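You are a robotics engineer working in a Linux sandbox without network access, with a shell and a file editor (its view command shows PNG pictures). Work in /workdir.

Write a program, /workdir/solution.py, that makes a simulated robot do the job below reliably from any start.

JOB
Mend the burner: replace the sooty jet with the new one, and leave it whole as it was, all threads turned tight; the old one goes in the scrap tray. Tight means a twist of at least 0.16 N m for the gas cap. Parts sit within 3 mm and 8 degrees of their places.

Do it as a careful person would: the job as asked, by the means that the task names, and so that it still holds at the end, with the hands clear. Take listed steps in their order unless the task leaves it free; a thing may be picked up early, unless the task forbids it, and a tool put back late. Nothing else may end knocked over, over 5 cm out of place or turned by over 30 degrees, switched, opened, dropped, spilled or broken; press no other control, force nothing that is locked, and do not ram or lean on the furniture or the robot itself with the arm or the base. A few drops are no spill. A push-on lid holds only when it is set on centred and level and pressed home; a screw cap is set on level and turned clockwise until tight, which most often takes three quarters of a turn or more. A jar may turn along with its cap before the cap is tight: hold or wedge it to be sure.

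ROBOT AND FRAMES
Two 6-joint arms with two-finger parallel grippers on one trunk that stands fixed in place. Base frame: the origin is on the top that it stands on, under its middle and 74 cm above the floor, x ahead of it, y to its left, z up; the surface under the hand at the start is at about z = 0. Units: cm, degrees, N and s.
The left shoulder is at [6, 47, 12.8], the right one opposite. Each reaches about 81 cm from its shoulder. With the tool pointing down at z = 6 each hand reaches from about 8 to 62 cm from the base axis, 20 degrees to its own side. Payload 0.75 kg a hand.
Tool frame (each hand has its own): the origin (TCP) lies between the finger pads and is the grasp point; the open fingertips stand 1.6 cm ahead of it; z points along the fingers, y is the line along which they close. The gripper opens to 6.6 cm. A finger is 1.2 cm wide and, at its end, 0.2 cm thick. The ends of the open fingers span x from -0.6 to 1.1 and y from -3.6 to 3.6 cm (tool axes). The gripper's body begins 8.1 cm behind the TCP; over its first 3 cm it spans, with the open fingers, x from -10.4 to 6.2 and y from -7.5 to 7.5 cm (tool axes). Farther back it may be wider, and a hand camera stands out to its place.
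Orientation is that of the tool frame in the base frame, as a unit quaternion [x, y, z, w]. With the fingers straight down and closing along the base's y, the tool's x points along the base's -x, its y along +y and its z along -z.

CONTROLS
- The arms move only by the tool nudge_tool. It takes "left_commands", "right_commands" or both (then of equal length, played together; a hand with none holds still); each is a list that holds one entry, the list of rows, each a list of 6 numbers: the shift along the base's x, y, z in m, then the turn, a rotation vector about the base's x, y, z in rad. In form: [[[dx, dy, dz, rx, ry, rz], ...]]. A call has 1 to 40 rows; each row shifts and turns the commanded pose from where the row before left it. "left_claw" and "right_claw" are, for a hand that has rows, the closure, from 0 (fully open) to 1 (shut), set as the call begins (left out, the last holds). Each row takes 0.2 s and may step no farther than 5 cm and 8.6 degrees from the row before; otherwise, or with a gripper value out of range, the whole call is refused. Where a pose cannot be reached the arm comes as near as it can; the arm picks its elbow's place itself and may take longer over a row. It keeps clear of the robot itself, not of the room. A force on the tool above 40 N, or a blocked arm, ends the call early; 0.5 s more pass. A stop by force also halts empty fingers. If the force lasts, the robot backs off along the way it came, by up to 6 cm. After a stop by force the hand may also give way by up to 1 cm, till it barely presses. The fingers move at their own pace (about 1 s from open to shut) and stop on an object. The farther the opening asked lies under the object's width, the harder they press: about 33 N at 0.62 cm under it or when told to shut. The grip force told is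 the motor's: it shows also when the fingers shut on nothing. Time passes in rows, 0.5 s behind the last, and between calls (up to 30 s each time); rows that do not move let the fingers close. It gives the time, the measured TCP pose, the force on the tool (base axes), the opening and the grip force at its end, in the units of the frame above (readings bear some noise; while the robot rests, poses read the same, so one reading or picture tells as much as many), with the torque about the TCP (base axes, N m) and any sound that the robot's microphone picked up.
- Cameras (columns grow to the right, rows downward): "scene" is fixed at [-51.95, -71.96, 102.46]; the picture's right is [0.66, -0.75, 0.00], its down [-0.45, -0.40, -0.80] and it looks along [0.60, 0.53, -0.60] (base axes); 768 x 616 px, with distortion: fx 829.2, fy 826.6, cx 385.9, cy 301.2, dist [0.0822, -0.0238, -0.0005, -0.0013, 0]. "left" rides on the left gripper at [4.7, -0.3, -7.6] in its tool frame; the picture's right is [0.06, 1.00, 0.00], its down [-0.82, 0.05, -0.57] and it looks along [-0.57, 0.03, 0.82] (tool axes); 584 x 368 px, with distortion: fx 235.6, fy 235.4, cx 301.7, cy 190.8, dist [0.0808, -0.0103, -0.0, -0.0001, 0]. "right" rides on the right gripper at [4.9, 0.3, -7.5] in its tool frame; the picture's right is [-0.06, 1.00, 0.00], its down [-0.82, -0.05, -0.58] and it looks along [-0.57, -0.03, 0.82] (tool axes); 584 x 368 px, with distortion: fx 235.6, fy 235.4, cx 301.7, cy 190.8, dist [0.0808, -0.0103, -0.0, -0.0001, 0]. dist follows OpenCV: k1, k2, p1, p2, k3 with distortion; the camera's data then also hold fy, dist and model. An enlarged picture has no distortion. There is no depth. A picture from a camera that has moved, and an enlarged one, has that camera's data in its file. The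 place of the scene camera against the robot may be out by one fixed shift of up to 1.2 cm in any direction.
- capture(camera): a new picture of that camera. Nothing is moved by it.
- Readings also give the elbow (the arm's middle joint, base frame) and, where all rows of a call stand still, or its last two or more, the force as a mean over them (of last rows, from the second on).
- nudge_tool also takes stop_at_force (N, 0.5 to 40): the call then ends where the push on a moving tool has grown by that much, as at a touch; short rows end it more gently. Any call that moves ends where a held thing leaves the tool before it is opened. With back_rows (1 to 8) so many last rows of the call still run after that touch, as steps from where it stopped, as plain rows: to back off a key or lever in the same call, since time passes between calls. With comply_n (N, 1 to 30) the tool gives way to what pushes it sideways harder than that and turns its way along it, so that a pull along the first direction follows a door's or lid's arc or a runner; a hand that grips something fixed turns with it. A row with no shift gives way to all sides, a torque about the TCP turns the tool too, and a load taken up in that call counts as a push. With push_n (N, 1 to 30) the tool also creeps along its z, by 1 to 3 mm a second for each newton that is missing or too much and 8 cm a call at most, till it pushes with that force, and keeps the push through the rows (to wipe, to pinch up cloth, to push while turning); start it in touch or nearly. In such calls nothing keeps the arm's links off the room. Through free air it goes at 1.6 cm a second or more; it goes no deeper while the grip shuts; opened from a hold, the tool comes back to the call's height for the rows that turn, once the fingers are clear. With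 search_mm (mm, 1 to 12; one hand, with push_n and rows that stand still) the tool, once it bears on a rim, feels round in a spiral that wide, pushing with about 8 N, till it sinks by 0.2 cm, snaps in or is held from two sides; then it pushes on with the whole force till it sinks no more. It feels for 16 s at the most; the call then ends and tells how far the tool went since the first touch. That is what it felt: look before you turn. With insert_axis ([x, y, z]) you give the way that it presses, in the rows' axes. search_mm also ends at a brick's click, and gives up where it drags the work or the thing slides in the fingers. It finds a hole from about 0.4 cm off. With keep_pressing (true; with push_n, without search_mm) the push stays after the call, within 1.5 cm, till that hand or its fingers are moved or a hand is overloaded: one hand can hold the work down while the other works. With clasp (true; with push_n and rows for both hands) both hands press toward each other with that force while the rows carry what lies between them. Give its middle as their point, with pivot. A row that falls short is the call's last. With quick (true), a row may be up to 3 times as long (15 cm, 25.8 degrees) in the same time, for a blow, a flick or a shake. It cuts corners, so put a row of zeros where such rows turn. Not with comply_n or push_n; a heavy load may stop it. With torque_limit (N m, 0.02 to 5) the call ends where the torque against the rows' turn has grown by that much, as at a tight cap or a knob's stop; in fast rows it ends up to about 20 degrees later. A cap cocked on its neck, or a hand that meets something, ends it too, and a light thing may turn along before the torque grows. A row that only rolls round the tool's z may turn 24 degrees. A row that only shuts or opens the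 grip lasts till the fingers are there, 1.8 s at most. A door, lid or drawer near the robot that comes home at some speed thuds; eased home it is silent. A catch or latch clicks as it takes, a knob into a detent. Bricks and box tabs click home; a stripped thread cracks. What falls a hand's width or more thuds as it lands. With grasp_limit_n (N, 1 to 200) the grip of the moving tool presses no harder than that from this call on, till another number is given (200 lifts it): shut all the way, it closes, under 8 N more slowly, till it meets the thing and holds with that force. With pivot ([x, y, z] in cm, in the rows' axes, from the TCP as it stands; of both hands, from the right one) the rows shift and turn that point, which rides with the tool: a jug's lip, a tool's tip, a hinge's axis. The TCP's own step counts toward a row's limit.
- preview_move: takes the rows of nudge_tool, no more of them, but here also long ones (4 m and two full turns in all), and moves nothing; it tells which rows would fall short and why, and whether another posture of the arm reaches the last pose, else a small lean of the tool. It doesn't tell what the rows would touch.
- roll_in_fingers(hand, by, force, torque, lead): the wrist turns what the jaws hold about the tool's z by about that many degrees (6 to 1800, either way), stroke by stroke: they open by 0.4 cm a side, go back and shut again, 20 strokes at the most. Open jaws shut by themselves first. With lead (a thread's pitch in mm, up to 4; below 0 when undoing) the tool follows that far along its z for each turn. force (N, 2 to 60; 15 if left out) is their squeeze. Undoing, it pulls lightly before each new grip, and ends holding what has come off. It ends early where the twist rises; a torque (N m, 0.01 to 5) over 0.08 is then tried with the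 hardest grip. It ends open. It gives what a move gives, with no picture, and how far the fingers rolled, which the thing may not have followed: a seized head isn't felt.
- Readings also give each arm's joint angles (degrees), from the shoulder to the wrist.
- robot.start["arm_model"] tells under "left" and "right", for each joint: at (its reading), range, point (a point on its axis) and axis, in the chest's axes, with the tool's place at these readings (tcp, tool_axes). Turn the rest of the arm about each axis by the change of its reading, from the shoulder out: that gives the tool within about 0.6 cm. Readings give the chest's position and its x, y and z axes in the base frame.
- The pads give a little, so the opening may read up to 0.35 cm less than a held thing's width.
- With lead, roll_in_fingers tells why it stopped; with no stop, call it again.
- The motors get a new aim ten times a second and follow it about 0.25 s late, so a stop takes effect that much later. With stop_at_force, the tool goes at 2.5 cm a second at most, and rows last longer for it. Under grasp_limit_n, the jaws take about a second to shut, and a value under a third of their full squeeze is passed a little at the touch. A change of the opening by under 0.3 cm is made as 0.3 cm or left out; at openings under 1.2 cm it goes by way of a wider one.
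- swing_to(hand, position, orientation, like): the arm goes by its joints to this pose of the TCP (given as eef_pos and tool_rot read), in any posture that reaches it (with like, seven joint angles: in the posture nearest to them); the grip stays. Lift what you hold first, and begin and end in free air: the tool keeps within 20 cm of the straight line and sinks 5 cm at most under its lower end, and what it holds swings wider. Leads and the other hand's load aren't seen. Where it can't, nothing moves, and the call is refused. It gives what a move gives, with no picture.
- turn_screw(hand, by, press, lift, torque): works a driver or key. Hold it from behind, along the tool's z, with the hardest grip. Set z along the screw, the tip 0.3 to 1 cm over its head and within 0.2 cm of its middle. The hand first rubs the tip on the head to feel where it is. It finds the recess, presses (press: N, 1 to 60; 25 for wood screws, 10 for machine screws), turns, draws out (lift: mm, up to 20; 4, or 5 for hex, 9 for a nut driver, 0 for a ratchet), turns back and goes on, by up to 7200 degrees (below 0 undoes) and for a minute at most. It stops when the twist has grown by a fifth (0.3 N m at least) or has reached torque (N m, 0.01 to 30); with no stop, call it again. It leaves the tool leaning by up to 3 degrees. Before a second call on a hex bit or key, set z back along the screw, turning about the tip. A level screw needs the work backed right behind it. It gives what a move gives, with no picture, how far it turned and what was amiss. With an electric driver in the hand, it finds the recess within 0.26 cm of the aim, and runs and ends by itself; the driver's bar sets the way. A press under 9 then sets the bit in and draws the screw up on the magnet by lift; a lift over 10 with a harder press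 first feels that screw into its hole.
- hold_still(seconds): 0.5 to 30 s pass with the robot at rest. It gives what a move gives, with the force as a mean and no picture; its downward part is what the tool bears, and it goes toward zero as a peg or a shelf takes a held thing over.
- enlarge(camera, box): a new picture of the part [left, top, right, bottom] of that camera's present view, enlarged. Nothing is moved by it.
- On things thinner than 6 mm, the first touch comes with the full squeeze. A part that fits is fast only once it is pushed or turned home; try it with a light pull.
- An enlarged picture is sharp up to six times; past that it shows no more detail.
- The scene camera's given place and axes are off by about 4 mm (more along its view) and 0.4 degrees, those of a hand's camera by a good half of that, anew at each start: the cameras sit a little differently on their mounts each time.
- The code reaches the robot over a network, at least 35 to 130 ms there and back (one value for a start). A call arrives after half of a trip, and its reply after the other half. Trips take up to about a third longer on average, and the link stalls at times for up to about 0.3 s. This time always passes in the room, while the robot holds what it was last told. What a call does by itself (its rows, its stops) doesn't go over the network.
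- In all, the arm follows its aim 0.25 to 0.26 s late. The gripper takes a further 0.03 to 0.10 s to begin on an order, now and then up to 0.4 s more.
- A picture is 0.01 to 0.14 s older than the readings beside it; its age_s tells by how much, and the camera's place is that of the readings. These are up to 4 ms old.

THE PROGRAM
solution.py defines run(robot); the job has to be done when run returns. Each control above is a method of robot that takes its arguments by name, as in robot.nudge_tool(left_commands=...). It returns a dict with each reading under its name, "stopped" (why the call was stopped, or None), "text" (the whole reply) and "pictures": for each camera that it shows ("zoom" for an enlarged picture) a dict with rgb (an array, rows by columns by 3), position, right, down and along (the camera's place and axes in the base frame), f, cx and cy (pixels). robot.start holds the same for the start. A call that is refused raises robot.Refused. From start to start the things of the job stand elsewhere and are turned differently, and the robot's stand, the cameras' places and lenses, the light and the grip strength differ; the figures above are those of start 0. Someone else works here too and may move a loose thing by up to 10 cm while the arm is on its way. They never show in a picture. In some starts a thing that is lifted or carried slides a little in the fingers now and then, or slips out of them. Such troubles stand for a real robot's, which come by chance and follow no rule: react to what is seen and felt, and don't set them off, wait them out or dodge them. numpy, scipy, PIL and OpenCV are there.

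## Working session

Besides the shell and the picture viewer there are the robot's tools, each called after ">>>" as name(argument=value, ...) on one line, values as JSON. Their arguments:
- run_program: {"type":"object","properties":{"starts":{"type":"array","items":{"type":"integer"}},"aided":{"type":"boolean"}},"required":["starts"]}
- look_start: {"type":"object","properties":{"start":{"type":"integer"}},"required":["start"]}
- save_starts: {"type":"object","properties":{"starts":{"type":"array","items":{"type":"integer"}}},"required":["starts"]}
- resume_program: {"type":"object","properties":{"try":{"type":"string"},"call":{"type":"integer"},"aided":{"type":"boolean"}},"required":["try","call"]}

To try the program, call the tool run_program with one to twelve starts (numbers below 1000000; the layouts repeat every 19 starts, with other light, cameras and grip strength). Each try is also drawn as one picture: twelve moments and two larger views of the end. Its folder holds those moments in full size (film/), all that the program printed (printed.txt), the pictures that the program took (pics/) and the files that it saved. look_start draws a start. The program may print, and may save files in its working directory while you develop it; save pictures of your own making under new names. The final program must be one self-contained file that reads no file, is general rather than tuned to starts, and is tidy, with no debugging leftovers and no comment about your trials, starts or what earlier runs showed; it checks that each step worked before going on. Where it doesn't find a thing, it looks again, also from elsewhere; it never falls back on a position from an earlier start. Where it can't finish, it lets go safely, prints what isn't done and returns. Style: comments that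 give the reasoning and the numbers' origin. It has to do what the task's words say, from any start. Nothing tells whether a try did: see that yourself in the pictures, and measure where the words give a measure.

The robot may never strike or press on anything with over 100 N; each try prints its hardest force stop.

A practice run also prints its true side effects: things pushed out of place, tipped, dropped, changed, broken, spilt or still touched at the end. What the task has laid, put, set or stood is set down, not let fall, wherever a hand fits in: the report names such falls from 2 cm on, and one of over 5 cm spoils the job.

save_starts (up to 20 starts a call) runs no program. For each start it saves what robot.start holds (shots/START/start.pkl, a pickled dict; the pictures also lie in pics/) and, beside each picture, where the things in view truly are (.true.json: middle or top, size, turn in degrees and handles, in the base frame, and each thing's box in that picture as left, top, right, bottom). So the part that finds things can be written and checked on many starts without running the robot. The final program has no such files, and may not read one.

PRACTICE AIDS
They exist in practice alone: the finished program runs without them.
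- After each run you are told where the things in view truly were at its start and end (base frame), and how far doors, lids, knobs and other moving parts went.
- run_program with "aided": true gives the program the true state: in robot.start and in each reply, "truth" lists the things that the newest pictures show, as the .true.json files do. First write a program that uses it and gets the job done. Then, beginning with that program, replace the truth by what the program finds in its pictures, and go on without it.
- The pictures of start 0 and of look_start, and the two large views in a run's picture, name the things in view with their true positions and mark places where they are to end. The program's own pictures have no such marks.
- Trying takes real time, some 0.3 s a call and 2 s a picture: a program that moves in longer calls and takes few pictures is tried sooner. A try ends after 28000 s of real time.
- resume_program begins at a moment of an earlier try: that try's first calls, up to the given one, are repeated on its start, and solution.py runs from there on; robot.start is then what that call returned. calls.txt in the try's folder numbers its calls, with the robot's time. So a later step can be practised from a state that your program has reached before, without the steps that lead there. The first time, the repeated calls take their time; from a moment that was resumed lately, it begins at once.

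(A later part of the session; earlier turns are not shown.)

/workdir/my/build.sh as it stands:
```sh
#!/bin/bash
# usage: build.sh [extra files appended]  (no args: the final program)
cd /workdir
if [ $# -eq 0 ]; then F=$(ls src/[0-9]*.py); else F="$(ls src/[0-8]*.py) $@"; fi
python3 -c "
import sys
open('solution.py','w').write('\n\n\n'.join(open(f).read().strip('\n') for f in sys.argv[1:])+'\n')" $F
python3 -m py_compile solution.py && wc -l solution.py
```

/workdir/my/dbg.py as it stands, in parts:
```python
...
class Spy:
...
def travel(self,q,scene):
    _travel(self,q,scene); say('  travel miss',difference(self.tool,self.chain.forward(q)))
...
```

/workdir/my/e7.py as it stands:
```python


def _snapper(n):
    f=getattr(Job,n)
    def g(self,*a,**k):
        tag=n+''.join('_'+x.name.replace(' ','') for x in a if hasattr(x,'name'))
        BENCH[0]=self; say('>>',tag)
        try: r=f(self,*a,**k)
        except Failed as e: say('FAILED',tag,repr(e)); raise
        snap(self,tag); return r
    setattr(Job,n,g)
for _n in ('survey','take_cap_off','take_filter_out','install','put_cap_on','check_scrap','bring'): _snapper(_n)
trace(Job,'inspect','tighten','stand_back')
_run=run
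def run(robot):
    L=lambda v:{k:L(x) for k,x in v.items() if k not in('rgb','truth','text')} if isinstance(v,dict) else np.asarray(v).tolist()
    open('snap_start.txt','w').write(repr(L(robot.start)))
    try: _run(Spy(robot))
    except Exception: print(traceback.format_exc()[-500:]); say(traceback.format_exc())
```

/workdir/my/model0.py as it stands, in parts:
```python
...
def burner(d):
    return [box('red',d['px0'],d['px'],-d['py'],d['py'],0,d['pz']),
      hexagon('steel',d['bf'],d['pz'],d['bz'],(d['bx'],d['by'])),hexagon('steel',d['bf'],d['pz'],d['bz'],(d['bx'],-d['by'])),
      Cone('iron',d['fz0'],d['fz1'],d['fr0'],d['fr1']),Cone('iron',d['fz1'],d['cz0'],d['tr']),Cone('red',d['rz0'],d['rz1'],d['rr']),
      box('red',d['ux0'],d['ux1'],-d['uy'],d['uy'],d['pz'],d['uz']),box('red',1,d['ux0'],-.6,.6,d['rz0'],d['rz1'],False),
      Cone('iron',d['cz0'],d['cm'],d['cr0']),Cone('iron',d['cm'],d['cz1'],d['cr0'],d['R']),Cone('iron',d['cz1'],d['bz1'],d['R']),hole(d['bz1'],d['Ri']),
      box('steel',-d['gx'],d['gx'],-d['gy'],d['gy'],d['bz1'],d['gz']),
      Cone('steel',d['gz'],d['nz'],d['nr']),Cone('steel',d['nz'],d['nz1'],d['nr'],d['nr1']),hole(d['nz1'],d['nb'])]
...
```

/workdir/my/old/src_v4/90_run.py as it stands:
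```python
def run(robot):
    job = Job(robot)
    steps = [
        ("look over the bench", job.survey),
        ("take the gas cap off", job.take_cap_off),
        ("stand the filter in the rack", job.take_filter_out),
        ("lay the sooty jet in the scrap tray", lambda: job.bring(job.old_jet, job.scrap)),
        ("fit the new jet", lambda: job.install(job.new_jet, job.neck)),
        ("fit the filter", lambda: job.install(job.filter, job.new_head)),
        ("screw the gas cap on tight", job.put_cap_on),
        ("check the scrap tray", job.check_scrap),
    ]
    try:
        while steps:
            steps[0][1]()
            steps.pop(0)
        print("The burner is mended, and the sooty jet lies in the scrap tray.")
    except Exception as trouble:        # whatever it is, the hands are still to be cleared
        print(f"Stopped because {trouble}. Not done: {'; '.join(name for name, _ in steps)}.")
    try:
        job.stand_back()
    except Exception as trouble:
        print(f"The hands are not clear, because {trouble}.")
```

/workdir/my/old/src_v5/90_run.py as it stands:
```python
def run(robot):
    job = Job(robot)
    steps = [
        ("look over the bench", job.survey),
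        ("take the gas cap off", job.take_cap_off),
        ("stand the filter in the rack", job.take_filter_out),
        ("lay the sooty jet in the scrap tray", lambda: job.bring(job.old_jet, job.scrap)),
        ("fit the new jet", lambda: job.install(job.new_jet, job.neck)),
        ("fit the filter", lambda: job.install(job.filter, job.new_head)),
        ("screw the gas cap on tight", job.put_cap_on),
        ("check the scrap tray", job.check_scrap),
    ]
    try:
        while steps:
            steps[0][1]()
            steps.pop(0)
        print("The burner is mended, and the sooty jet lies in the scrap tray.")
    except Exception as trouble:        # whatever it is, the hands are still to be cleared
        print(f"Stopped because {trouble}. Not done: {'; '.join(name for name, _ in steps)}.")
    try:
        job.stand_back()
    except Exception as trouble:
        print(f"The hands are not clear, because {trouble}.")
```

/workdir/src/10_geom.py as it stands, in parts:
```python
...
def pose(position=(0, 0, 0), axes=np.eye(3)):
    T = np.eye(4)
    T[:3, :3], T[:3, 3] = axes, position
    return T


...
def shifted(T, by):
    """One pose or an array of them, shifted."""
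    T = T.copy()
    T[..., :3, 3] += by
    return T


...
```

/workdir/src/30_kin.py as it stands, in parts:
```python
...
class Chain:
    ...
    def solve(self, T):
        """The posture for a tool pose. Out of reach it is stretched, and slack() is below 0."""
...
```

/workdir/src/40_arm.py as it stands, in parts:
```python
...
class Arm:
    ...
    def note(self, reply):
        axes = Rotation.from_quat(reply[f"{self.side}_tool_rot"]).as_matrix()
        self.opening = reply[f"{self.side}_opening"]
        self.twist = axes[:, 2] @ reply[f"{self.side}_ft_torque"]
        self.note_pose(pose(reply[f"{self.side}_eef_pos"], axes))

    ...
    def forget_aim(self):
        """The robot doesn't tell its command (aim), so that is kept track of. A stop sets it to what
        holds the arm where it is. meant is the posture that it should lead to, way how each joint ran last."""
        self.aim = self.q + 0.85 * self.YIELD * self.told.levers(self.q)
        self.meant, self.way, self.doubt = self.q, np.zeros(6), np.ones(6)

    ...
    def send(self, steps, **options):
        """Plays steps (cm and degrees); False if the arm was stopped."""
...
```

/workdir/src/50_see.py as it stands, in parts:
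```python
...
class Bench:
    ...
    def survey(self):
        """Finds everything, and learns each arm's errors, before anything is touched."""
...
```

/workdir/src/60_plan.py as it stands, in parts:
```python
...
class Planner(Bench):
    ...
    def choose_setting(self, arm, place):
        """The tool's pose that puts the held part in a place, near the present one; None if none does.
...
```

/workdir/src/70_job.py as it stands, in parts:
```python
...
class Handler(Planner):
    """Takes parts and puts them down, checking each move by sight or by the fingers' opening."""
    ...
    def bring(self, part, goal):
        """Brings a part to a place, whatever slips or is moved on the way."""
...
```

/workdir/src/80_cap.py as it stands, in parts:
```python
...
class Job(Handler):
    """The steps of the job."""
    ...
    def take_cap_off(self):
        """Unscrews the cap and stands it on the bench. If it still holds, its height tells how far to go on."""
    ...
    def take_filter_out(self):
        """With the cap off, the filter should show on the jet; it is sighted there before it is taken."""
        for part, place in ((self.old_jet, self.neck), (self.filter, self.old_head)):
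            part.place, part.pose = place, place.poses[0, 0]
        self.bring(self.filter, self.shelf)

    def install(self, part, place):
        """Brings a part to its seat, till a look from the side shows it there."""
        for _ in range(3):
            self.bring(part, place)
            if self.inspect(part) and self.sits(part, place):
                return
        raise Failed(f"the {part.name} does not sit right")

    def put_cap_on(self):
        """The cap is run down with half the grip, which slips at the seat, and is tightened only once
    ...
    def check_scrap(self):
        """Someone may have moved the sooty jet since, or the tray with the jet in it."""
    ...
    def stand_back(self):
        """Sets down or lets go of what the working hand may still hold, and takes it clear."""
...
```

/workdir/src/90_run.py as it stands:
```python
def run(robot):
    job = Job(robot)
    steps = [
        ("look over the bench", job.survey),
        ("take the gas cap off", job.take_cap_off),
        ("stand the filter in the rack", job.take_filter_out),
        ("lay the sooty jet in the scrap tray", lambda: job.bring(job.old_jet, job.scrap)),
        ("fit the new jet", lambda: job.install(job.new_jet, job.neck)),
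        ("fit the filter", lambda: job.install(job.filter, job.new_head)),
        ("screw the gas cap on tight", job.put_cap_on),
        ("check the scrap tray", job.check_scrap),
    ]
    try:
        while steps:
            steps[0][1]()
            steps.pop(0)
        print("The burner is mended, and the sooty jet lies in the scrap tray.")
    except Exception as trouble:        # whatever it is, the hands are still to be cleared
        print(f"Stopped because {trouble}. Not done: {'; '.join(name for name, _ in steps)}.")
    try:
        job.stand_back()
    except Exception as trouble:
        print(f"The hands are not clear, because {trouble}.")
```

```bash
cd /workdir; my/build.sh; python3 my/sum.py runs/040_* | cut -c1-200; grep -h -B1 -A1 "stop_at_force': 22" runs/040_*/log.txt | grep -v "^--" | cut -c1-150 | head -90
```

```text
1769 solution.py
===== runs/040_start504
  91.6 #54 SNAP survey
 214.8 #106   fit28 FILTER sup 0.74 at [ 27.02 -35.73   7.73] moved [-0.09 -0.06 -0.22]
 259.6 #130   grasp right slant -60 spread 1.40 lean 22 side 0 [ 50.  56.  42.  19.  78. -79.] 
 463.6 #223     nudge l 40 {'torque_limit': 0.1} F [ 4. -8.  4.] Tz -0.21 op 3.08 STOP  30 : the torque grew by the amount asked
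   tighten Tz 0.18 0.26 0.24 0.27 0.26 0.21 0.27 0.27 0.2 0.28 0.27 0.22 0.14 0.06 0.07 0.13 0.15 0.16 0.24 0.24 0.25 0.28 0.3 0.27 0.3 0.34 0.31 0.28 0.37 0.32 0.35 0.35 0.32 0.32 0.37 0.36 0.38 0.39
   cap yaw
 535.5 #281 > seek scrap tray
===== runs/040_start512
  85.4 #51 SNAP survey
 267.1 #129   fit32 OLD_JET sup 0.75 at [22.65 38.37  3.86] moved [-0.01  0.26 -0.05]
 416.5 #205     nudge l 2 {'push_n': 6, 'search_mm': 3, } F [-5. 10. -7.] Tz -0.03 op 3.04 STOP  2 : it sank and bears again, or is held from two sides the left tool went since the first tou
 417.8 #206     hold_ l 0 {'seconds': 0.8} F [-4. 10. -5.] Tz -0.01 op 3.04 
 508.5 #237     nudge l 40 {'torque_limit': 0.1} F [0. 2. 0.] Tz -0.2 op 3.07 STOP  29 : the torque grew by the amount asked
   tighten Tz 0.06 0.2 0.21 0.27 0.27 0.24 0.25 0.27 0.29 0.3 0.27 0.3 0.31 0.24 0.31 0.32 0.37 0.34 0.34 0.31 0.36 0.39 0.37 0.39 0.35 0.35 0.39 0.37 0.44
   cap yaw
 560.8 #280 > seek scrap tray
===== runs/040_start513
  86.8 #49 SNAP survey
 386.3 #178     nudge r 4 {'stop_at_force': 1} F [ 4. 11.  7.] Tz 0.03 op 1.43 STOP  2 : the force on the tool changed by as much as was asked; the commanded pose now lies on the row's line,
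 387.7 #179     hold_ r 0 {'seconds': 0.8} F [3. 9. 6.] Tz -0.01 op 1.43 
 448.1 #204     nudge l 2 {'push_n': 6, 'search_mm': 3, } F [ -5.  14. -12.] Tz 0.02 op 3.05 STOP  2 : it sank and bears again, or is held from two sides the left tool went since the first t
 449.5 #205     hold_ l 0 {'seconds': 0.8} F [-5. 12. -7.] Tz 0.04 op 3.05 
 541.3 #236     nudge l 40 {'torque_limit': 0.1} F [-4.  7.  0.] Tz -0.14 op 3.08 STOP  38 : the torque grew by the amount asked
   tighten Tz 0.05 0.16 0.18 0.18 0.18 0.22 0.23 0.21 0.25 0.22 0.23 0.27 0.29 0.28 0.29 0.26 0.33 0.32 0.34 0.32 0.37 0.34 0.36 0.38 0.36 0.37 0.39 0.34 0.34 0.34 0.38 0.48
   cap yaw
 596.7 #281 > seek scrap tray
===== runs/040_start514
  20.6 #16   fit8 fingers sup 0.68 at [25.73 23.41 31.65] moved [ 0.26  0.05 -1.34]
 149.8 #98 SNAP survey
 278.6 #152   fit47 FILTER sup 0.76 at [ 26.55 -35.98   7.55] moved [-0.1  -0.05 -0.31]
 415.3 #216     nudge r 4 {'stop_at_force': 1} F [0. 2. 3.] Tz 0.02 op 1.42 STOP  2 : the force on the tool changed by as much as was asked; the commanded pose now lies on the row's line, as
 416.7 #217     hold_ r 0 {'seconds': 0.8} F [-0.  0.  2.] Tz 0.01 op 1.42 
 544.5 #270     nudge l 40 {'torque_limit': 0.1} F [-1.  2.  1.] Tz -0.18 op 3.19 STOP  38 : the torque grew by the amount asked
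   tighten Tz 0.1 0.24 0.26 0.27 0.26 0.24 0.29 0.28 0.24 0.08 0.15 0.2 0.19 0.17 0.22 0.16 0.19 0.24 0.28 0.27 0.27 0.31 0.28 0.3 0.31 0.32 0.3 0.34 0.35 0.36 0.36 0.4 0.35 0.36 0.36 0.39 0.38 0.36 0
   cap yaw
 607.7 #324 > seek scrap tray
===== runs/040_start515
 101.1 #56 SNAP survey
 199.3 #93     nudge r 9  F [-0. -1.  0.] Tz -0.06 op 0.0 STOP  9 : the held thing left the tool heard: thud, thud, thud
 200.8 #94     hold_ r 0 {'seconds': 0.8} F [-1. -1.  1.] Tz -0.04 op 0.0 
 200.8 #94 > find_again gas cap
 206.1 #98   fit27 CAP sup 0.02 at [21.66 -7.97 16.27] moved [-0.13 -0.25 -0.08]
 208.5 #101   fit29 CAP sup 0.03 at [21.75 -7.85 16.3 ] moved [-0.03 -0.12 -0.05]
 211.0 #104   fit31 CAP sup 0.07 at [21.93 -7.65 16.33] moved [ 0.14  0.07 -0.03]
 211.0 #104 > seek gas cap
 216.8 #109   grasp right slant -80 spread 1.80 lean 10 side 0 [59. 41. 67. -7. 61. 22.] STAGE
 296.8 #148   fit41 FILTER sup 0.43 at [21.69 -8.09 15.58] moved [-0.1  -0.37 -0.13]
 296.8 #148 > find_again gas filter
 301.2 #152   fit44 FILTER sup 0.05 at [21.87 -7.68 15.74] moved [ 0.05  0.05 -0.02]
 303.8 #156   fit47 FILTER sup 0.19 at [22.3  -7.97 15.15] moved [ 0.48 -0.23 -0.61]
 306.7 #160   fit50 FILTER sup 0.39 at [22.31 -8.06 15.42] moved [ 0.5  -0.33 -0.34]
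 306.7 #160 > seek gas filter
 313.2 #165   fit51 FILTER sup 0.31 at [ 26.13 -12.48   0.83] moved [-0.67 -0.88  0.04]
 319.6 #169   fit52 FILTER sup 0.70 at [ 39.68 -28.68   0.52] moved [ 0.48  0.12 -0.26]
 319.6 #169   grasp right slant -60 spread 0.65 lean 29 side 0 [ 42.   8. 131. -50.  29.  88.] 
 389.1 #204   grasp right slant -80 spread 0.65 lean 30 side -30 [ 22.  10. 127.  10.  70. 108.] 
 399.1 #209   fit64 NEW_JET sup 0.68 at [ 24.92 -37.11   0.59] moved [-0.06 -0.07 -0.02]
 518.9 #271     nudge r 2 {'push_n': 6, 'search_mm': 3, } F [2. 4. 6.] Tz -0.0 op 3.06 STOP  2 : it sank and bears again, or is held from two sides the right tool went since the first touch:
 520.4 #272     hold_ r 0 {'seconds': 0.8} F [1. 4. 4.] Tz -0.02 op 3.06 
 618.9 #305     nudge r 40 {'torque_limit': 0.1} F [-1. -1. -1.] Tz -0.27 op 3.08 STOP  30 : the torque grew by the amount asked
   tighten Tz 0.11 0.23 0.25 0.31 0.28 0.27 0.31 0.3 0.3 0.34 0.29 0.29 0.27 0.32 0.26 0.2 0.23 0.08 0.11 0.18 0.12 0.15 0.14 0.24 0.26 0.32 0.34 0.32 0.38 0.32 0.37 0.36 0.34 0.35 0.37 0.37 0.38 0.4 
   cap yaw
 679.5 #356 > seek scrap tray
===== runs/040_start516
  89.0 #54 SNAP survey
 231.8 #112   fit28 FILTER sup 0.55 at [ 22.07 -36.67   8.56] moved [0.07 0.07 0.52]
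 380.9 #181     nudge r 4 {'stop_at_force': 1} F [-2. -8. -2.] Tz 0.03 op 1.41 STOP  2 : the force on the tool changed by as much as was asked; the commanded pose now lies on the row's line,
 382.2 #182     hold_ r 0 {'seconds': 0.8} F [-1. -6. -2.] Tz -0.02 op 1.41 
 385.7 #186   fit51 NEW_JET sup 0.74 at [22.71  1.38 12.82] moved [-0.05 -0.01  0.03]
 514.8 #236     nudge l 40 {'torque_limit': 0.1} F [-2.  6.  0.] Tz -0.11 op 3.17 STOP  32 : the torque grew by the amount asked
   tighten Tz 0.21 0.25 0.26 0.26 0.25 0.27 0.26 0.25 0.28 0.23 0.22 0.08 0.14 0.1 0.14 0.21 0.25 0.28 0.32 0.31 0.19 0.23 0.34 0.31 0.3 0.36 0.31 0.35 0.38 0.33 0.36 0.4 0.37 0.41 0.37 0.39 0.39 0.44
   cap yaw
 570.0 #286 > seek scrap tray
===== runs/040_start517
  86.5 #49 SNAP survey
 419.8 #200     nudge r 4 {'stop_at_force': 1} F [-0.  2. -1.] Tz -0.03 op 3.06 STOP  2 : the force on the tool changed by as much as was asked; the commanded pose now lies on the row's line
 421.2 #201     hold_ r 0 {'seconds': 0.8} F [-0.  2. -1.] Tz 0.0 op 3.06 
 517.7 #232     nudge r 40 {'torque_limit': 0.1} F [0. 1. 0.] Tz -0.21 op 3.08 STOP  25 : the torque grew by the amount asked
   tighten Tz 0.1 0.14 0.14 0.1 0.1 0.1 0.13 0.17 0.22 0.21 0.21 0.22 0.24 0.23 0.25 0.25 0.28 0.28 0.32 0.3 0.3 0.34 0.36 0.34 0.38 0.38 0.34 0.34 0.36 0.41 0.33 0.38 0.44
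   cap yaw
 578.2 #278 > seek scrap tray
===== runs/040_start518
  87.0 #51 SNAP survey
 202.0 #104   fit26 FILTER sup 0.60 at [ 21.66 -50.64   7.89] moved [-0.02 -0.   -0.14]
 229.3 #120   fit33 OLD_JET sup 0.67 at [ 21.74 -12.89  12.84] moved [ 0.05  0.03 -0.01]
 376.7 #193     nudge r 4 {'stop_at_force': 1} F [1. 5. 4.] Tz -0.0 op 3.07 STOP  2 : the force on the tool changed by as much as was asked; the commanded pose now lies on the row's line, as
 378.0 #194     hold_ r 0 {'seconds': 0.8} F [1. 3. 4.] Tz 0.02 op 3.07 
 393.5 #203     nudge r 2 {'push_n': 6, 'search_mm': 3, } F [-1. -3. -1.] Tz 0.0 op 3.07 STOP  2 : it sank and bears again, or is held from two sides the right tool went since the first touc
 394.8 #204     hold_ r 0 {'seconds': 0.8} F [ 1. -2. -2.] Tz 0.02 op 3.07 
 413.3 #207     nudge r 4 {'stop_at_force': 1} F [-3. -8. -9.] Tz 0.03 op 3.07 STOP  2 : the force on the tool changed by as much as was asked; the commanded pose now lies on the row's line,
 414.7 #208     hold_ r 0 {'seconds': 0.8} F [-3. -7. -6.] Tz -0.01 op 3.07 
 493.7 #237     nudge r 40 {'torque_limit': 0.1} F [-3. -7. -8.] Tz -0.21 op 3.09 STOP  29 : the torque grew by the amount asked
   tighten Tz 0.18 0.14 0.09 0.05 0.01 0.14 0.2 0.24 0.28 0.29 0.27 0.28 0.29 0.3 0.33 0.36 0.32 0.35 0.38 0.36 0.35 0.34 0.34 0.36 0.38 0.4 0.44
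   cap yaw
 539.1 #276 > seek scrap tray
===== runs/040_start523
  85.6 #53 SNAP survey
 230.4 #121     nudge l 10  F [-2.  2. -0.] Tz -0.01 op 0.0 STOP  6 : the held thing left the tool
 231.8 #122     hold_ l 0 {'seconds': 0.8} F [-3.  2. -0.] Tz -0.01 op 0.0 
 231.8 #122 > find_again sooty jet
 267.1 #143   grasp right slant -60 spread 1.40 lean 21 side 0 [ 50.  56.  42.  18.  78. -78.] 
 347.5 #181   fit53 NEW_JET sup 0.59 at [27.14  2.18 12.82] moved [-0.1   0.12  0.03]
 383.4 #191     nudge r 4 {'stop_at_force': 1} F [1. 3. 3.] Tz 0.0 op 1.41 STOP  2 : the force on the tool changed by as much as was asked; the commanded pose now lies on the row's line, as 
 384.8 #192     hold_ r 0 {'seconds': 0.8} F [1. 4. 4.] Tz 0.04 op 1.41 
 437.9 #218     nudge l 2 {'push_n': 6, 'search_mm': 3, } F [ 2. -4.  2.] Tz 0.02 op 3.15 STOP  2 : it sank and bears again, or is held from two sides the left tool went since the first touc
 439.3 #219     hold_ l 0 {'seconds': 0.8} F [ 2. -4.  2.] Tz -0.02 op 3.15 
 528.6 #251     nudge l 40 {'torque_limit': 0.1} F [ 3. -6.  5.] Tz -0.08 op 3.11 STOP  27 : the torque grew by the amount asked
   tighten Tz 0.26 0.22 0.28 0.28 0.29 0.3 0.29 0.31 0.31 0.3 0.36 0.27 0.33 0.36 0.38 0.37 0.36 0.36 0.36 0.35 0.36 0.31 0.3 0.29 0.24 0.15 0.18 0.13 0.15 0.18 0.14 0.19 0.2 0.27 0.3 0.32 0.36 0.35 0
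   cap yaw
 600.5 #311 > seek scrap tray
===== runs/040_start542
  88.2 #52 SNAP survey
 280.0 #140   grasp right slant -60 spread 1.40 lean 21 side 0 [ 50.  56.  42.  18.  78. -79.] 
 386.8 #184     nudge r 4 {'stop_at_force': 1} F [2. 4. 4.] Tz -0.04 op 1.42 STOP  2 : the force on the tool changed by as much as was asked; the commanded pose now lies on the row's line, a
 388.2 #185     hold_ r 0 {'seconds': 0.8} F [2. 4. 2.] Tz 0.03 op 1.42 
 435.1 #209     nudge l 2 {'push_n': 6, 'search_mm': 3, } F [ -8.  14. -10.] Tz -0.01 op 3.14 STOP  2 : it sank and bears again, or is held from two sides the left tool went since the first 
 436.5 #210     hold_ l 0 {'seconds': 0.8} F [-8. 13. -9.] Tz -0.02 op 3.14 
 524.3 #241     nudge l 40 {'torque_limit': 0.1} F [-7. 13. -3.] Tz -0.13 op 3.14 STOP  25 : the torque grew by the amount asked
   tighten Tz 0.15 0.16 0.15 0.24 0.23 0.26 0.24 0.26 0.26 0.27 0.29 0.29 0.33 0.33 0.34 0.3 0.36 0.35 0.35 0.3 0.35 0.37 0.32 0.4 0.34 0.41 0.36 0.34 0.39 0.47
   cap yaw
 580.1 #285 > seek scrap tray
 273.0 #135     nudge r 9  F [3. 2. 6.] Tz -0.01 op 3.01 
 274.6 #136     nudge r 4 {'stop_at_force': 22} F [ 0. -2.  4.] Tz -0.0 op 3.01 
 278.9 #137     nudge r 18  F [3. 1. 5.] Tz -0.03 op 3.01 
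 280.5 #138     nudge r 4 {'stop_at_force': 22} F [3. 2. 5.] Tz -0.01 op 3.01 
 280.5 #138   home_in 0.12 [ 0.33 -0.65  1.58] [-0.06 -0.13 -0.13] [ 0.28 -0.57  1.71] [-0.05 -0.02 -0.03] rot [ 0.  -0.1 -0.3]
 295.2 #142     nudge r 9  F [ 1. -1.  9.] Tz 0.06 op 3.41 
 296.8 #143     nudge r 5 {'stop_at_force': 22} F [2. 0. 9.] Tz 0.09 op 3.41 
 300.2 #144     nudge r 14  F [-1. -0.  8.] Tz 0.08 op 3.41 
 301.8 #145     nudge r 5 {'stop_at_force': 22} F [-1.  1.  9.] Tz 0.06 op 3.41 
 305.1 #146     nudge r 14  F [2. 1. 8.] Tz -0.01 op 3.41 
 306.8 #147     nudge r 5 {'stop_at_force': 22} F [-1.  1.  9.] Tz 0.03 op 3.41 
 306.8 #147   home_in 0.12 [-0.07 -0.01  1.72] [-0.11  0.1  -0.12] [-0.13 -0.05  1.78] [-0.17 -0.15  0.01] [-0.11 -0.04  1.82] [-0.03  0.02  0.13] rot
 287.4 #136     nudge r 10  F [ -5. -13.   3.] Tz -0.03 op 3.42 
 289.1 #137     nudge r 5 {'stop_at_force': 22} F [ -4. -12.   3.] Tz -0.03 op 3.42 
 289.1 #137   home_in 0.12 [-0.42 -0.6   1.56] [-0.06  0.04 -0.1 ] rot [ 0.3 -0.1  0.1]
 338.8 #182     nudge r 9  F [3. 1. 5.] Tz -0.05 op 3.42 
 340.4 #183     nudge r 4 {'stop_at_force': 22} F [3. 2. 5.] Tz -0.03 op 3.42 
 340.4 #183   home_in 0.12 [ 0.02 -0.06  1.75] [-0.01 -0.04 -0.04] rot [ 0.1 -0.1  0.2]
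 231.3 #113     nudge r 10  F [1. 5. 6.] Tz -0.09 op 5.01 
 232.9 #114     nudge r 4 {'stop_at_force': 22} F [-1. -1.  4.] Tz 0.0 op 5.01 
 232.9 #114   home_in 0.12 [-0.16 -0.18  1.95] [ 0.01 -0.05  0.03] rot [-0.2  0.1  0.1]
 258.9 #128     nudge r 8  F [-11.  -6.   4.] Tz 0.06 op 5.04 
 260.6 #129     nudge r 5 {'stop_at_force': 22} F [-11.  -6.   4.] Tz 0.07 op 5.04 
 264.1 #130     nudge r 14  F [-11.  -6.   5.] Tz 0.05 op 5.04 
 265.7 #131     nudge r 5 {'stop_at_force': 22} F [-10.  -7.   5.] Tz 0.07 op 5.04 
 269.2 #132     nudge r 14  F [-11.  -6.   4.] Tz 0.06 op 5.04 
 270.9 #133     nudge r 5 {'stop_at_force': 22} F [-12.  -5.   4.] Tz 0.05 op 5.04 
 270.9 #133   home_in 0.12 [-0.09 -1.38  1.35] [ 0.11 -0.01  0.14] [-0.14 -1.27  1.26] [-0.11 -0.13  0.04] [ 0.01 -1.19  1.27] [ 0.12  0.14 -0.05] rot
 329.0 #173     nudge r 9  F [-10.  -6.   3.] Tz -0.06 op 2.25 
 330.7 #174     nudge r 5 {'stop_at_force': 22} F [-9. -6.  4.] Tz -0.04 op 2.25 
 330.7 #174   home_in 0.12 [-0.78  0.12  1.6 ] [-0.06 -0.06  0.09] rot [-0.2  0.2  0. ]
 402.1 #210     nudge r 8  F [3. 0. 6.] Tz -0.01 op 2.21 
 403.9 #211     nudge r 5 {'stop_at_force': 22} F [6. 0. 8.] Tz -0.01 op 2.2 
 407.3 #212     nudge r 14  F [2. 0. 7.] Tz 0.03 op 2.21 
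 409.0 #213     nudge r 5 {'stop_at_force': 22} F [ 6. -0.  9.] Tz -0.04 op 2.18 
 412.4 #214     nudge r 14  F [3. 0. 6.] Tz 0.0 op 2.21 
 414.1 #215     nudge r 5 {'stop_at_force': 22} F [ 6. -0. 10.] Tz 0.0 op 2.2 
 414.1 #215   home_in 0.12 [0.95 0.08 1.5 ] [0.1  0.13 0.06] [ 0.78 -0.06  1.58] [0.11 0.03 0.14] [ 0.88 -0.01  1.71] [0.11 0.05 0.13] rot [-0.   0.  
 291.5 #141     nudge l 10  F [-1.  9.  3.] Tz -0.06 op 3.4 
 293.0 #142     nudge l 4 {'stop_at_force': 22} F [-2. 12.  6.] Tz 0.08 op 3.4 
 297.2 #143     nudge l 18  F [ 2. -6.  6.] Tz -0.06 op 3.4 
 298.7 #144     nudge l 4 {'stop_at_force': 22} F [-2. 15.  5.] Tz 0.06 op 3.4 
 298.7 #144   home_in 0.12 [-0.08  0.43  1.28] [-0.06  0.12 -0.09] [0.1  0.27 1.75] [ 0.02  0.08 -0.11] rot [ 0.2  0.  -0.1]
 283.4 #135     nudge r 9  F [0. 1. 8.] Tz -0.01 op 3.4 
 285.0 #136     nudge r 4 {'stop_at_force': 22} F [0. 1. 8.] Tz -0.03 op 3.4 
 288.4 #137     nudge r 14  F [1. 2. 7.] Tz -0.05 op 3.4 
 290.0 #138     nudge r 4 {'stop_at_force': 22} F [0. 1. 7.] Tz -0.07 op 3.4 
 290.0 #138   home_in 0.12 [0.04 0.01 1.77] [-0.1  -0.08 -0.03] [0.  0.1 1.8] [ 0.06  0.01 -0.14] rot [ 0.1 -0.1 -0. ]
 273.0 #138     nudge r 8  F [1. 2. 6.] Tz -0.05 op 3.4 
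 274.5 #139     nudge r 4 {'stop_at_force': 22} F [-2.  1.  7.] Tz -0.05 op 3.4 
 274.5 #139   home_in 0.12 [-0.21 -0.09  1.7 ] [ 0.05 -0.07 -0.08] rot [-0.3 -0.3  0.1]
 280.4 #148     nudge r 9  F [ 1. -0.  4.] Tz -0.01 op 3.0 
 281.9 #149     nudge r 4 {'stop_at_force': 22} F [ 7.  4. 11.] Tz -0.06 op 3.0 
 286.1 #150     nudge r 18  F [4. 4. 5.] Tz -0.01 op 3.0 
 287.7 #151     nudge r 4 {'stop_at_force': 22} F [3. 0. 9.] Tz -0.02 op 2.96 
 291.9 #152     nudge r 18  F [-15. -18.   0.] Tz -0.03 op 3.0 
 293.4 #153     nudge r 4 {'stop_at_force': 22} F [ 9.  8. 11.] Tz -0.04 op 3.0 
 293.4 #153   home_in 0.12 [ 0.52 -0.46  1.3 ] [ 0.26 -0.01 -0.12] [ 0.31 -0.56  1.34] [-0.04 -0.1  -0.12] [ 0.31 -0.56  1.26] [-0.1   0.05 -0.11] rot
 293.6 #145     nudge r 9  F [-17. -19.  -0.] Tz 0.0 op 3.0 
 295.1 #146     nudge r 4 {'stop_at_force': 22} F [4. 2. 5.] Tz 0.0 op 3.0 
 295.1 #146   home_in 0.12 [ 0.28 -0.65  1.27] [ 0.05 -0.05 -0.09] rot [-0.1  0.3 -0. ]
```

```bash
cd /workdir; grep -n "pick sooty jet" -A62 runs/040_start523/log.txt | cut -c1-190 | head -100; grep -l "find_again sooty jet" runs/*/log.txt
```

```text
177: 210.6 #112 > pick sooty jet
178- 210.6 #112   grasp left slant -80 spread 1.80 lean 80 side 0 [-41.  25. 103. -88.  76. -50.] 
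179- 210.6 #112 > park right
180- 215.8 #113     nudge r 12  F [ 3.  0. -7.] Tz -0.02 op 3.4 
181- 215.8 #113   travel miss [-0.    0.08  0.06 -0.04 -0.25  0.04]
182- 220.0 #114     nudge l 18  F [ 4. -2.  5.] Tz -0.04 op 5.03 
183- 220.0 #114   travel miss [ 0.12  0.02  0.04 -0.05 -0.    0.08]
184- 221.2 #115     nudge l 2 {'left_claw': 0.48} F [2. 1. 3.] Tz -0.06 op 3.44 
185- 221.2 #116   fit34 BURNER sup 0.91 at [27.27  2.21 13.81] moved [ 0.05  0.09 -0.07] rot [-0.  -0.2  0. ] z [-0.  0.  1.] 0.3s
186- 221.2 #117   fit35 OLD_JET sup 1.00 at [27.21  2.15 12.81] moved [-0.    0.03  0.03] rot [ 0.  -0.1 60.2] z [-0. -0.  1.] 0.3s
187- 224.5 #118     nudge l 10  F [-6.  7.  3.] Tz -0.01 op 3.44 
188- 224.5 #118   home_in 0.12 [ 0.03 -0.13  0.  ] rot [-0.   0.1  0.2]
189- 225.9 #119     nudge l 2 {'left_claw': 1.0} F [-9. 10.  3.] Tz 0.03 op 1.52 
190- 228.3 #120     nudge l 9  F [ 3. -4. -9.] Tz -0.03 op 1.52 
191- 228.3 #120   glide miss [-0.04 -0.07 -0.22  0.14 -0.07  0.29]
192- 230.4 #121     nudge l 10  F [-2.  2. -0.] Tz -0.01 op 0.0 STOP stopped in row 6 (left hand): the held thing left the tool; the commanded pose is now the measured one
193- 231.8 #122     hold_ l 0 {'seconds': 0.8} F [-3.  2. -0.] Tz -0.01 op 0.0 
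194- 231.8 #122 > find_again sooty jet
195- 231.8 #122 > inspect sooty jet
196- 233.8 #123     nudge l 7  F [ 3. -2.  5.] Tz 0.03 op 0.0 
197- 233.8 #123   travel miss [ 0.12 -0.12 -0.07 -0.27  0.11  0.22]
198- 235.6 #124     nudge l 2 {'left_claw': 0.0} F [ 2. -3.  5.] Tz -0.04 op 6.55 
199- 235.6 #125   fit36 BURNER sup 0.96 at [27.24  2.2  13.8 ] moved [ 0.03  0.08 -0.08] rot [ 0.  -0.1  0. ] z [-0. -0.  1.] 0.3s
200- 235.6 #126   fit37 OLD_JET sup 0.99 at [27.22  2.22 12.8 ] moved [0.   0.1  0.02] rot [-0.1  0.  -1.2] z [0. 0. 1.] 0.3s
201: 235.6 #126 > pick sooty jet
202- 235.6 #126   grasp left slant -80 spread 1.80 lean 80 side -0 [-41.  26. 102. -87.  77. -50.] 
203- 239.7 #127     nudge l 4  F [-10.  10.   2.] Tz -0.03 op 6.55 
204- 239.7 #127   travel miss [-0.15  0.04 -0.13  0.19  0.08 -0.04]
205- 241.1 #128     nudge l 2 {'left_claw': 0.48} F [-11.   9.   1.] Tz -0.01 op 3.37 
206- 241.1 #129   fit38 BURNER sup 0.91 at [27.26  2.2  13.81] moved [ 0.04  0.08 -0.07] rot [-0.1 -0.1  0. ] z [-0.  0.  1.] 0.3s
207- 241.1 #130   fit39 OLD_JET sup 1.00 at [27.24  2.21 12.82] moved [ 0.02 -0.01  0.01] rot [ 0.1 -0.  -0.1] z [0. 0. 1.] 0.3s
208- 244.5 #131     nudge l 10  F [-7.  8.  1.] Tz 0.01 op 3.37 
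209- 248.1 #132     nudge l 15  F [-7.  8.  3.] Tz 0.01 op 3.37 
210- 248.1 #132   home_in 0.12 [-0.07  0.11 -0.04] [ 0.09  0.02 -0.06] rot [ 0.1  0.  -0.1]
211- 249.4 #133     nudge l 2 {'left_claw': 1.0} F [-10.  12.   2.] Tz 0.05 op 1.52 
212- 251.8 #134     nudge l 9  F [ 0.  2. -8.] Tz -0.04 op 1.52 
213- 251.8 #134   glide miss [ 0.06 -0.08 -0.19  0.29  0.02 -0.03]
214- 254.4 #135     nudge l 10  F [-2.  1. -8.] Tz -0.03 op 1.52 
215- 254.4 #135   glide miss [-0.09 -0.04 -0.15  0.12  0.01 -0.16]
216- 254.4 #135 > put left
217- 258.9 #136     nudge l 19  F [ 1. -1.  8.] Tz 0.02 op 1.52 
218- 258.9 #136   travel miss [-0.17  0.1   0.09  0.28 -0.13 -0.13]
219- 258.9 #137   fit40 TRAY sup 0.93 at [27.04 38.1   1.48] moved [-0.07 -0.07 -0.29] rot [-0.   0.1  0.1] z [0. 0. 1.] 0.3s
220- 258.9 #138   fit41 OLD_JET sup 1.00 at [27.09 38.37  4.12] moved [0.08 0.01 0.05] rot [ 0.2 -0.2  0.2] z [-0.99 -0.    0.14] 0.3s
221- 261.8 #139     nudge l 8  F [ 2. -1.  8.] Tz -0.02 op 1.52 
222- 261.8 #139   home_in 0.3 [-0.06 -0.14  0.12] rot [ 0.1 -0.   0. ]
223- 263.4 #140     nudge l 5  F [ 2. -1.  7.] Tz -0.03 op 1.52 
224- 263.4 #140   glide miss [ 0.04 -0.03 -0.01  0.09 -0.02  0.29]
225- 265.1 #141     nudge l 2 {'left_claw': 0.48} F [-0. -0.  4.] Tz -0.03 op 3.4 
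226- 267.1 #142     nudge l 7  F [  1.   2. -11.] Tz -0.04 op 3.4 
227- 267.1 #142   glide miss [ 0.   -0.05 -0.04  0.03  0.13  0.08]
228- 267.1 #143   fit42 OLD_JET sup 1.00 at [27.02 37.71  1.  ] moved [-0.06 -0.38  0.01] rot [-0.3  0.2  5.6] z [-0.98 -0.1   0.15] 0.4s
229- 267.1 #143 SNAP bring_sootyjet
230- 267.1 #143 >> install_newjet
231- 267.1 #143 >> bring_newjet
232- 267.1 #143 > pick new jet
233- 267.1 #143   grasp right slant -60 spread 1.40 lean 21 side 0 [ 50.  56.  42.  18.  78. -78.] 
234- 267.1 #143 > park left
235- 271.6 #144     nudge l 11  F [ -9.  -0. -12.] Tz 0.09 op 3.4 
236- 271.6 #144   travel miss [ 0.05 -0.09  0.11 -0.26 -0.08  0.13]
237- 276.4 #145     nudge r 21  F [-17. -20.  -1.] Tz -0.05 op 3.4 
238- 276.4 #145   travel miss [ 0.22  0.09 -0.37 -0.47 -0.2   0.13]
239- 277.6 #146     nudge r 2 {'right_claw': 0.55} F [-18. -20.  -4.] Tz -0.03 op 3.0 
240- 277.6 #147   fit43 NEW_JET sup 0.97 at [38.81  4.55  0.58] moved [0.13 0.   0.03] rot [0.1 0.2 0.3] z [ 0.55 -0.82  0.15] 0.4s
241- 280.4 #148     nudge r 9  F [ 1. -0.  4.] Tz -0.01 op 3.0 
242- 281.9 #149     nudge r 4 {'stop_at_force': 22} F [ 7.  4. 11.] Tz -0.06 op 3.0 
243- 286.1 #150     nudge r 18  F [4. 4. 5.] Tz -0.01 op 3.0 
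244- 287.7 #151     nudge r 4 {'stop_at_force': 22} F [3. 0. 9.] Tz -0.02 op 2.96 
245- 291.9 #152     nudge r 18  F [-15. -18.   0.] Tz -0.03 op 3.0 
246- 293.4 #153     nudge r 4 {'stop_at_force': 22} F [ 9.  8. 11.] Tz -0.04 op 3.0 
247- 293.4 #153   home_in 0.12 [ 0.52 -0.46  1.3 ] [ 0.26 -0.01 -0.12] [ 0.31 -0.56  1.34] [-0.04 -0.1  -0.12] [ 0.31 -0.56  1.26] [-0.1   0.05 -0.11] rot [-0.1 -0.   0.2]
248- 294.6 #154     nudge r 2 {'right_claw': 1.0} F [-13. -16.   3.] Tz -0.0 op 1.74 
249- 297.8 #155     nudge r 13  F [-4. -5. -8.] Tz 0.02 op 1.74 
250- 297.8 #155   glide miss [ 0.05  0.25  0.31  0.18 -0.04  0.37]
251- 299.3 #156     nudge r 5  F [ 8.  9. -7.] Tz 0.03 op 1.74 
252- 299.3 #156   glide miss [-0.04  0.06 -0.33 -0.   -0.01  0.04]
253- 299.3 #156 > put right
254- 306.2 #157     nudge r 31  F [ 2. -0.  5.] Tz 0.04 op 1.74 
255- 306.2 #157   travel miss [-0.03 -0.13 -0.16 -0.01 -0.15 -0.07]
256- 306.2 #158   fit44 BURNER sup 0.91 at [27.18  2.01 13.82] moved [-0.03 -0.12 -0.06] rot [-0.1  0.1  0. ] z [0. 0. 1.] 0.2s
257- 306.2 #159   fit45 NEW_JET sup 0.99 at [27.24  2.17 18.73] moved [ 0.08 -0.04 -0.07] rot [ 0.2 -1.9  0.4] z [-0.04 -0.01  1.  ] 0.2s
258- 306.2 #159 > insert right
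259- 309.2 #160     nudge r 9  F [1. 1. 6.] Tz 0.05 op 1.74 
260- 312.6 #161     nudge r 14  F [-0.  1.  6.] Tz 0.03 op 1.74 
261- 315.9 #162     nudge r 14  F [1. 1. 5.] Tz 0.05 op 1.74 
262- 315.9 #162   home_in 0.08 [ 0.1   0.05 -0.04] [-0.04  0.1  -0.02] [ 0.01 -0.06  0.  ] rot [-0.   0.1  0.2]
263- 318.7 #163     nudge r 11  F [1. 1. 6.] Tz 0.01 op 1.74 
runs/023_start21/log.txt
runs/023_start23/log.txt
runs/023_start26/log.txt
runs/023_start28/log.txt
runs/024_start22/log.txt
runs/024_start24/log.txt
runs/024_start25/log.txt
runs/024_start27/log.txt
runs/024_start28/log.txt
runs/025_start20/log.txt
runs/025_start25/log.txt
runs/025_start27/log.txt
runs/025_start28/log.txt
runs/025_start29/log.txt
runs/025_start30/log.txt
runs/025_start31/log.txt
runs/027_start39/log.txt
runs/034_start61/log.txt
runs/034_start62/log.txt
runs/034_start66/log.txt
runs/034_start67/log.txt
runs/034_start69/log.txt
runs/040_start523/log.txt
```

```bash
cd /workdir; sed -n '/ 19[0-9]\.[0-9] #/p;/ 2[0-9][0-9]\.[0-9] #/p' runs/040_start515/log.txt | cut -c1-170 | grep -v "glide miss\|travel miss" | head -110
```

```text
 192.8 #90     nudge r 18  F [2. 2. 6.] Tz 0.01 op 4.95 
 192.8 #90   home_in 0.12 [-0.06  0.11  0.01] [ 0.09 -0.07  0.1 ] rot [-0.2 -0.   0.1]
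 194.2 #91     nudge r 2 {'right_claw': 1.0} F [ 1.  4. 10.] Tz 0.01 op 3.06 
 196.4 #92     nudge r 8  F [ 1.  2. -5.] Tz -0.03 op 3.06 
 199.3 #93     nudge r 9  F [-0. -1.  0.] Tz -0.06 op 0.0 STOP stopped in row 9 (right hand): the held thing left the tool; the commanded pose is now the measured one hea
 200.8 #94     hold_ r 0 {'seconds': 0.8} F [-1. -1.  1.] Tz -0.04 op 0.0 
 200.8 #94 > find_again gas cap
 200.8 #94 > inspect gas cap
 204.2 #95     nudge r 14  F [4. 3. 6.] Tz 0.03 op 0.0 
 206.1 #96     nudge r 2 {'right_claw': 0.0} F [-3. -1.  3.] Tz -0.04 op 6.6 
 206.1 #97   fit26 BURNER sup 0.95 at [21.81 -7.76 13.79] moved [ 0.02 -0.03 -0.09] rot [-0.1 -0.   0.1] z [-0.  0.  1.] 0.3s
 206.1 #98   fit27 CAP sup 0.02 at [21.66 -7.97 16.27] moved [-0.13 -0.25 -0.08] rot [ -0.4   0.1 -29.1] z [0.   0.01 1.  ] 0.4s
 208.5 #99     nudge r 4  F [ 0. -1. -7.] Tz 0.06 op 6.6 
 208.5 #100   fit28 BURNER sup 0.96 at [21.8  -7.77 13.79] moved [ 0.02 -0.04 -0.09] rot [-0.1 -0.1  0.1] z [-0.  0.  1.] 0.3s
 208.5 #101   fit29 CAP sup 0.03 at [21.75 -7.85 16.3 ] moved [-0.03 -0.12 -0.05] rot [-0.2  0.1 15.8] z [0. 0. 1.] 0.4s
 211.0 #102     nudge r 5  F [-2. -1. -9.] Tz 0.1 op 6.6 
 211.0 #103   fit30 BURNER sup 0.89 at [21.83 -7.75 13.83] moved [ 0.04 -0.02 -0.05] rot [-0.1 -0.1  0. ] z [-0.  0.  1.] 0.3s
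 211.0 #104   fit31 CAP sup 0.07 at [21.93 -7.65 16.33] moved [ 0.14  0.07 -0.03] rot [ 0.2 -0.2  1.4] z [-0. -0.  1.] 0.3s
 211.0 #104 > seek gas cap
 214.5 #106     nudge r 8  F [14. 20.  9.] Tz -0.07 op 6.6 
 216.8 #108     nudge r 7  F [-12. -20.  -3.] Tz 0.04 op 6.6 
 216.8 #109   fit32 CAP sup 0.80 at [36.04  0.03  1.58] moved [-1.16 -1.17 -0.04] rot [  -0.5    2.3 -141.3] z [-0.78 -0.63 -0.  ] 1.2s
 216.8 #109 > pick gas cap
 216.8 #109   grasp right slant -80 spread 1.80 lean 10 side 0 [59. 41. 67. -7. 61. 22.] STAGE
 226.8 #110     nudge r 6  F [4. 5. 7.] Tz -0.0 op 6.6 
 228.0 #111     nudge r 2 {'right_claw': 0.24} F [0. 1. 6.] Tz 0.03 op 5.01 
 228.0 #112   fit33 CAP sup 0.79 at [36.01  0.01  1.6 ] moved [-0.03 -0.02  0.02] rot [-0.4  0.4  0.1] z [-0.78 -0.63  0.  ] 0.6s
 231.3 #113     nudge r 10  F [1. 5. 6.] Tz -0.09 op 5.01 
 232.9 #114     nudge r 4 {'stop_at_force': 22} F [-1. -1.  4.] Tz 0.0 op 5.01 
 232.9 #114   home_in 0.12 [-0.16 -0.18  1.95] [ 0.01 -0.05  0.03] rot [-0.2  0.1  0.1]
 234.3 #115     nudge r 2 {'right_claw': 1.0} F [ -9. -15.   1.] Tz -0.03 op 3.06 
 237.3 #116     nudge r 12  F [ -2.  -2. -10.] Tz 0.02 op 3.06 
 238.9 #117     nudge r 5  F [ -1.   0. -11.] Tz 0.03 op 3.06 
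 238.9 #117 > put right
 241.8 #118     nudge r 11  F [3. 3. 5.] Tz 0.03 op 3.06 
 241.8 #119   fit34 CAP sup 0.93 at [ 40.08 -17.95   4.4 ] moved [ 0.01 -0.09  0.02] rot [-0.5  0.9  0. ] z [-0.   -1.    0.01] 0.2s
 244.1 #120     nudge r 7  F [2. 3. 5.] Tz 0.03 op 3.06 
 244.1 #120   home_in 0.3 [ 0.05  0.11 -0.08] rot [0.  0.1 0.1]
 245.5 #121     nudge r 4  F [2. 2. 6.] Tz 0.06 op 3.06 
 246.9 #122     nudge r 2 {'right_claw': 0.24} F [2. 2. 6.] Tz -0.05 op 5.04 
 249.1 #123     nudge r 8  F [ -1.   1. -10.] Tz -0.03 op 5.04 
 249.1 #124   fit35 CAP sup 0.89 at [ 40.06 -17.92   1.59] moved [ 0.07  0.1  -0.17] rot [-0.2 -1.1 -0.4] z [-0.01 -1.    0.  ] 0.4s
 249.1 #124 > pick gas cap
 249.1 #124   grasp right slant -45 spread 1.80 lean 45 side 0 [  24.   21.  116.   65.   42. -117.] 
 255.2 #125     nudge r 10  F [3. 1. 6.] Tz 0.01 op 5.04 
 256.2 #126     nudge r 2 {'right_claw': 0.24} F [1. 0. 6.] Tz 0.02 op 5.04 
 256.2 #127   fit36 CAP sup 0.94 at [ 40.04 -18.04   1.57] moved [-0.02 -0.13 -0.03] rot [0.3 4.5 0.1] z [-0. -1. -0.] 0.3s
 258.9 #128     nudge r 8  F [-11.  -6.   4.] Tz 0.06 op 5.04 
 260.6 #129     nudge r 5 {'stop_at_force': 22} F [-11.  -6.   4.] Tz 0.07 op 5.04 
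 264.1 #130     nudge r 14  F [-11.  -6.   5.] Tz 0.05 op 5.04 
 265.7 #131     nudge r 5 {'stop_at_force': 22} F [-10.  -7.   5.] Tz 0.07 op 5.04 
 269.2 #132     nudge r 14  F [-11.  -6.   4.] Tz 0.06 op 5.04 
 270.9 #133     nudge r 5 {'stop_at_force': 22} F [-12.  -5.   4.] Tz 0.05 op 5.04 
 270.9 #133   home_in 0.12 [-0.09 -1.38  1.35] [ 0.11 -0.01  0.14] [-0.14 -1.27  1.26] [-0.11 -0.13  0.04] [ 0.01 -1.19  1.27] [ 0.12  0.14 -0.05] rot [ 0.  -0.2 -0.1]
 272.3 #134     nudge r 2 {'right_claw': 1.0} F [-4. -2.  4.] Tz 0.07 op 3.06 
 274.8 #135     nudge r 9  F [  0.   2. -12.] Tz -0.06 op 3.06 
 276.4 #136     nudge r 5  F [ -2.   0. -13.] Tz -0.02 op 3.06 
 276.4 #136 > put right
 281.6 #137     nudge r 22  F [1. 4. 4.] Tz 0.08 op 3.06 
 281.6 #138   fit37 CAP sup 1.00 at [ 39.86 -17.69   5.39] moved [0.01 0.   0.07] rot [-0.5 -0.3 -2.8] z [0.01 0.01 1.  ] 0.1s
 284.3 #139     nudge r 9  F [-2.  0.  2.] Tz 0.0 op 3.06 
 284.3 #139   home_in 0.3 [-0.01 -0.03 -0.07] rot [-0.1  0.4  0.1]
 285.7 #140     nudge r 4  F [2. 7. 7.] Tz 0.05 op 3.06 
 286.9 #141     nudge r 2 {'right_claw': 0.24} F [2. 4. 6.] Tz 0.03 op 5.04 
 289.0 #142     nudge r 7  F [ -6. -13.  -3.] Tz -0.07 op 5.04 
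 289.0 #143   fit38 CAP sup 1.00 at [ 40.06 -17.88   3.21] moved [0.06 0.17 0.02] rot [ 0.1 -0.2 -0.7] z [-0. -0.  1.] 0.3s
 289.0 #143 SNAP bring_gascap
 289.0 #143 SNAP take_cap_off
 289.0 #143 >> take_filter_out
 289.0 #143 >> bring_gasfilter
 289.0 #143 > pick gas filter
 289.0 #143   grasp right slant -0 spread 1.80 lean 0 side 0 [69. 14. 83. -3. 82. -6.] 
 295.6 #144     nudge r 16  F [ 9. 19.  8.] Tz 0.03 op 5.04 
 296.8 #145     nudge r 2 {'right_claw': 0.49} F [ 8. 19.  6.] Tz 0.09 op 3.35 
 296.8 #146   fit39 BURNER sup 0.96 at [21.77 -7.76 13.84] moved [-0.02 -0.04 -0.04] rot [0. 0. 0.] z [ 0. -0.  1.] 0.3s
 296.8 #147   fit40 OLD_JET sup 0.85 at [21.82 -7.73 12.83] moved [ 0.03 -0.    0.05] rot [ 0.1 -0.   6. ] z [-0. -0.  1.] 0.3s
 296.8 #148   fit41 FILTER sup 0.43 at [21.69 -8.09 15.58] moved [-0.1  -0.37 -0.13] rot [ 0.2 -0.3  1.4] z [-0.01 -0.    1.  ] 0.3s
 296.8 #148 > find_again gas filter
 296.8 #148 > inspect gas filter
```

```bash
cd /workdir; cat > my/e9.py <<'E'


# experiment: the sooty jet leaves the fingers high above the tray; on odd layouts it is laid down anew
_put9=Handler.put; ONCE=[True]
def put(self,arm,place):
    if place is self.scrap and ONCE[0]:
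        ONCE[0]=False
        T=self.choose_setting(arm,place); self.travel(arm,arm.chain.solve(shifted(T,6.5*Z)))
        z=[[[0]*6]*2]; c=f'{arm.side}_claw'; m=f'{arm.side}_commands'
        self.robot.nudge_tool(**{m:z,c:float(1-(arm.opening+1)/6.6)}); self.robot.nudge_tool(**{m:z,c:1.0})
        arm.note(self.robot.hold_still(seconds=.5)); arm.forget_aim()
        arm.send([np.zeros(6)])
    return _put9(self,arm,place)
Handler.put=put
def run(robot):
    job=Job(Spy(robot)); BENCH[0]=job
    job.survey(); job.take_cap_off(); job.take_filter_out(); job.bring(job.old_jet,job.scrap)
    again=job.burner.pose[0,3]>24.5
    print('again',again,job.old_jet.middle)
    if again: job.bring(job.old_jet,job.scrap); print(job.old_jet.middle)
    job.install(job.new_jet,job.neck); job.install(job.filter,job.new_head); job.put_cap_on(); job.check_scrap(); job.stand_back()
E
my/build.sh my/dbg.py src/90_run.py my/e7.py my/e9.py
```

```text
1901 solution.py
```

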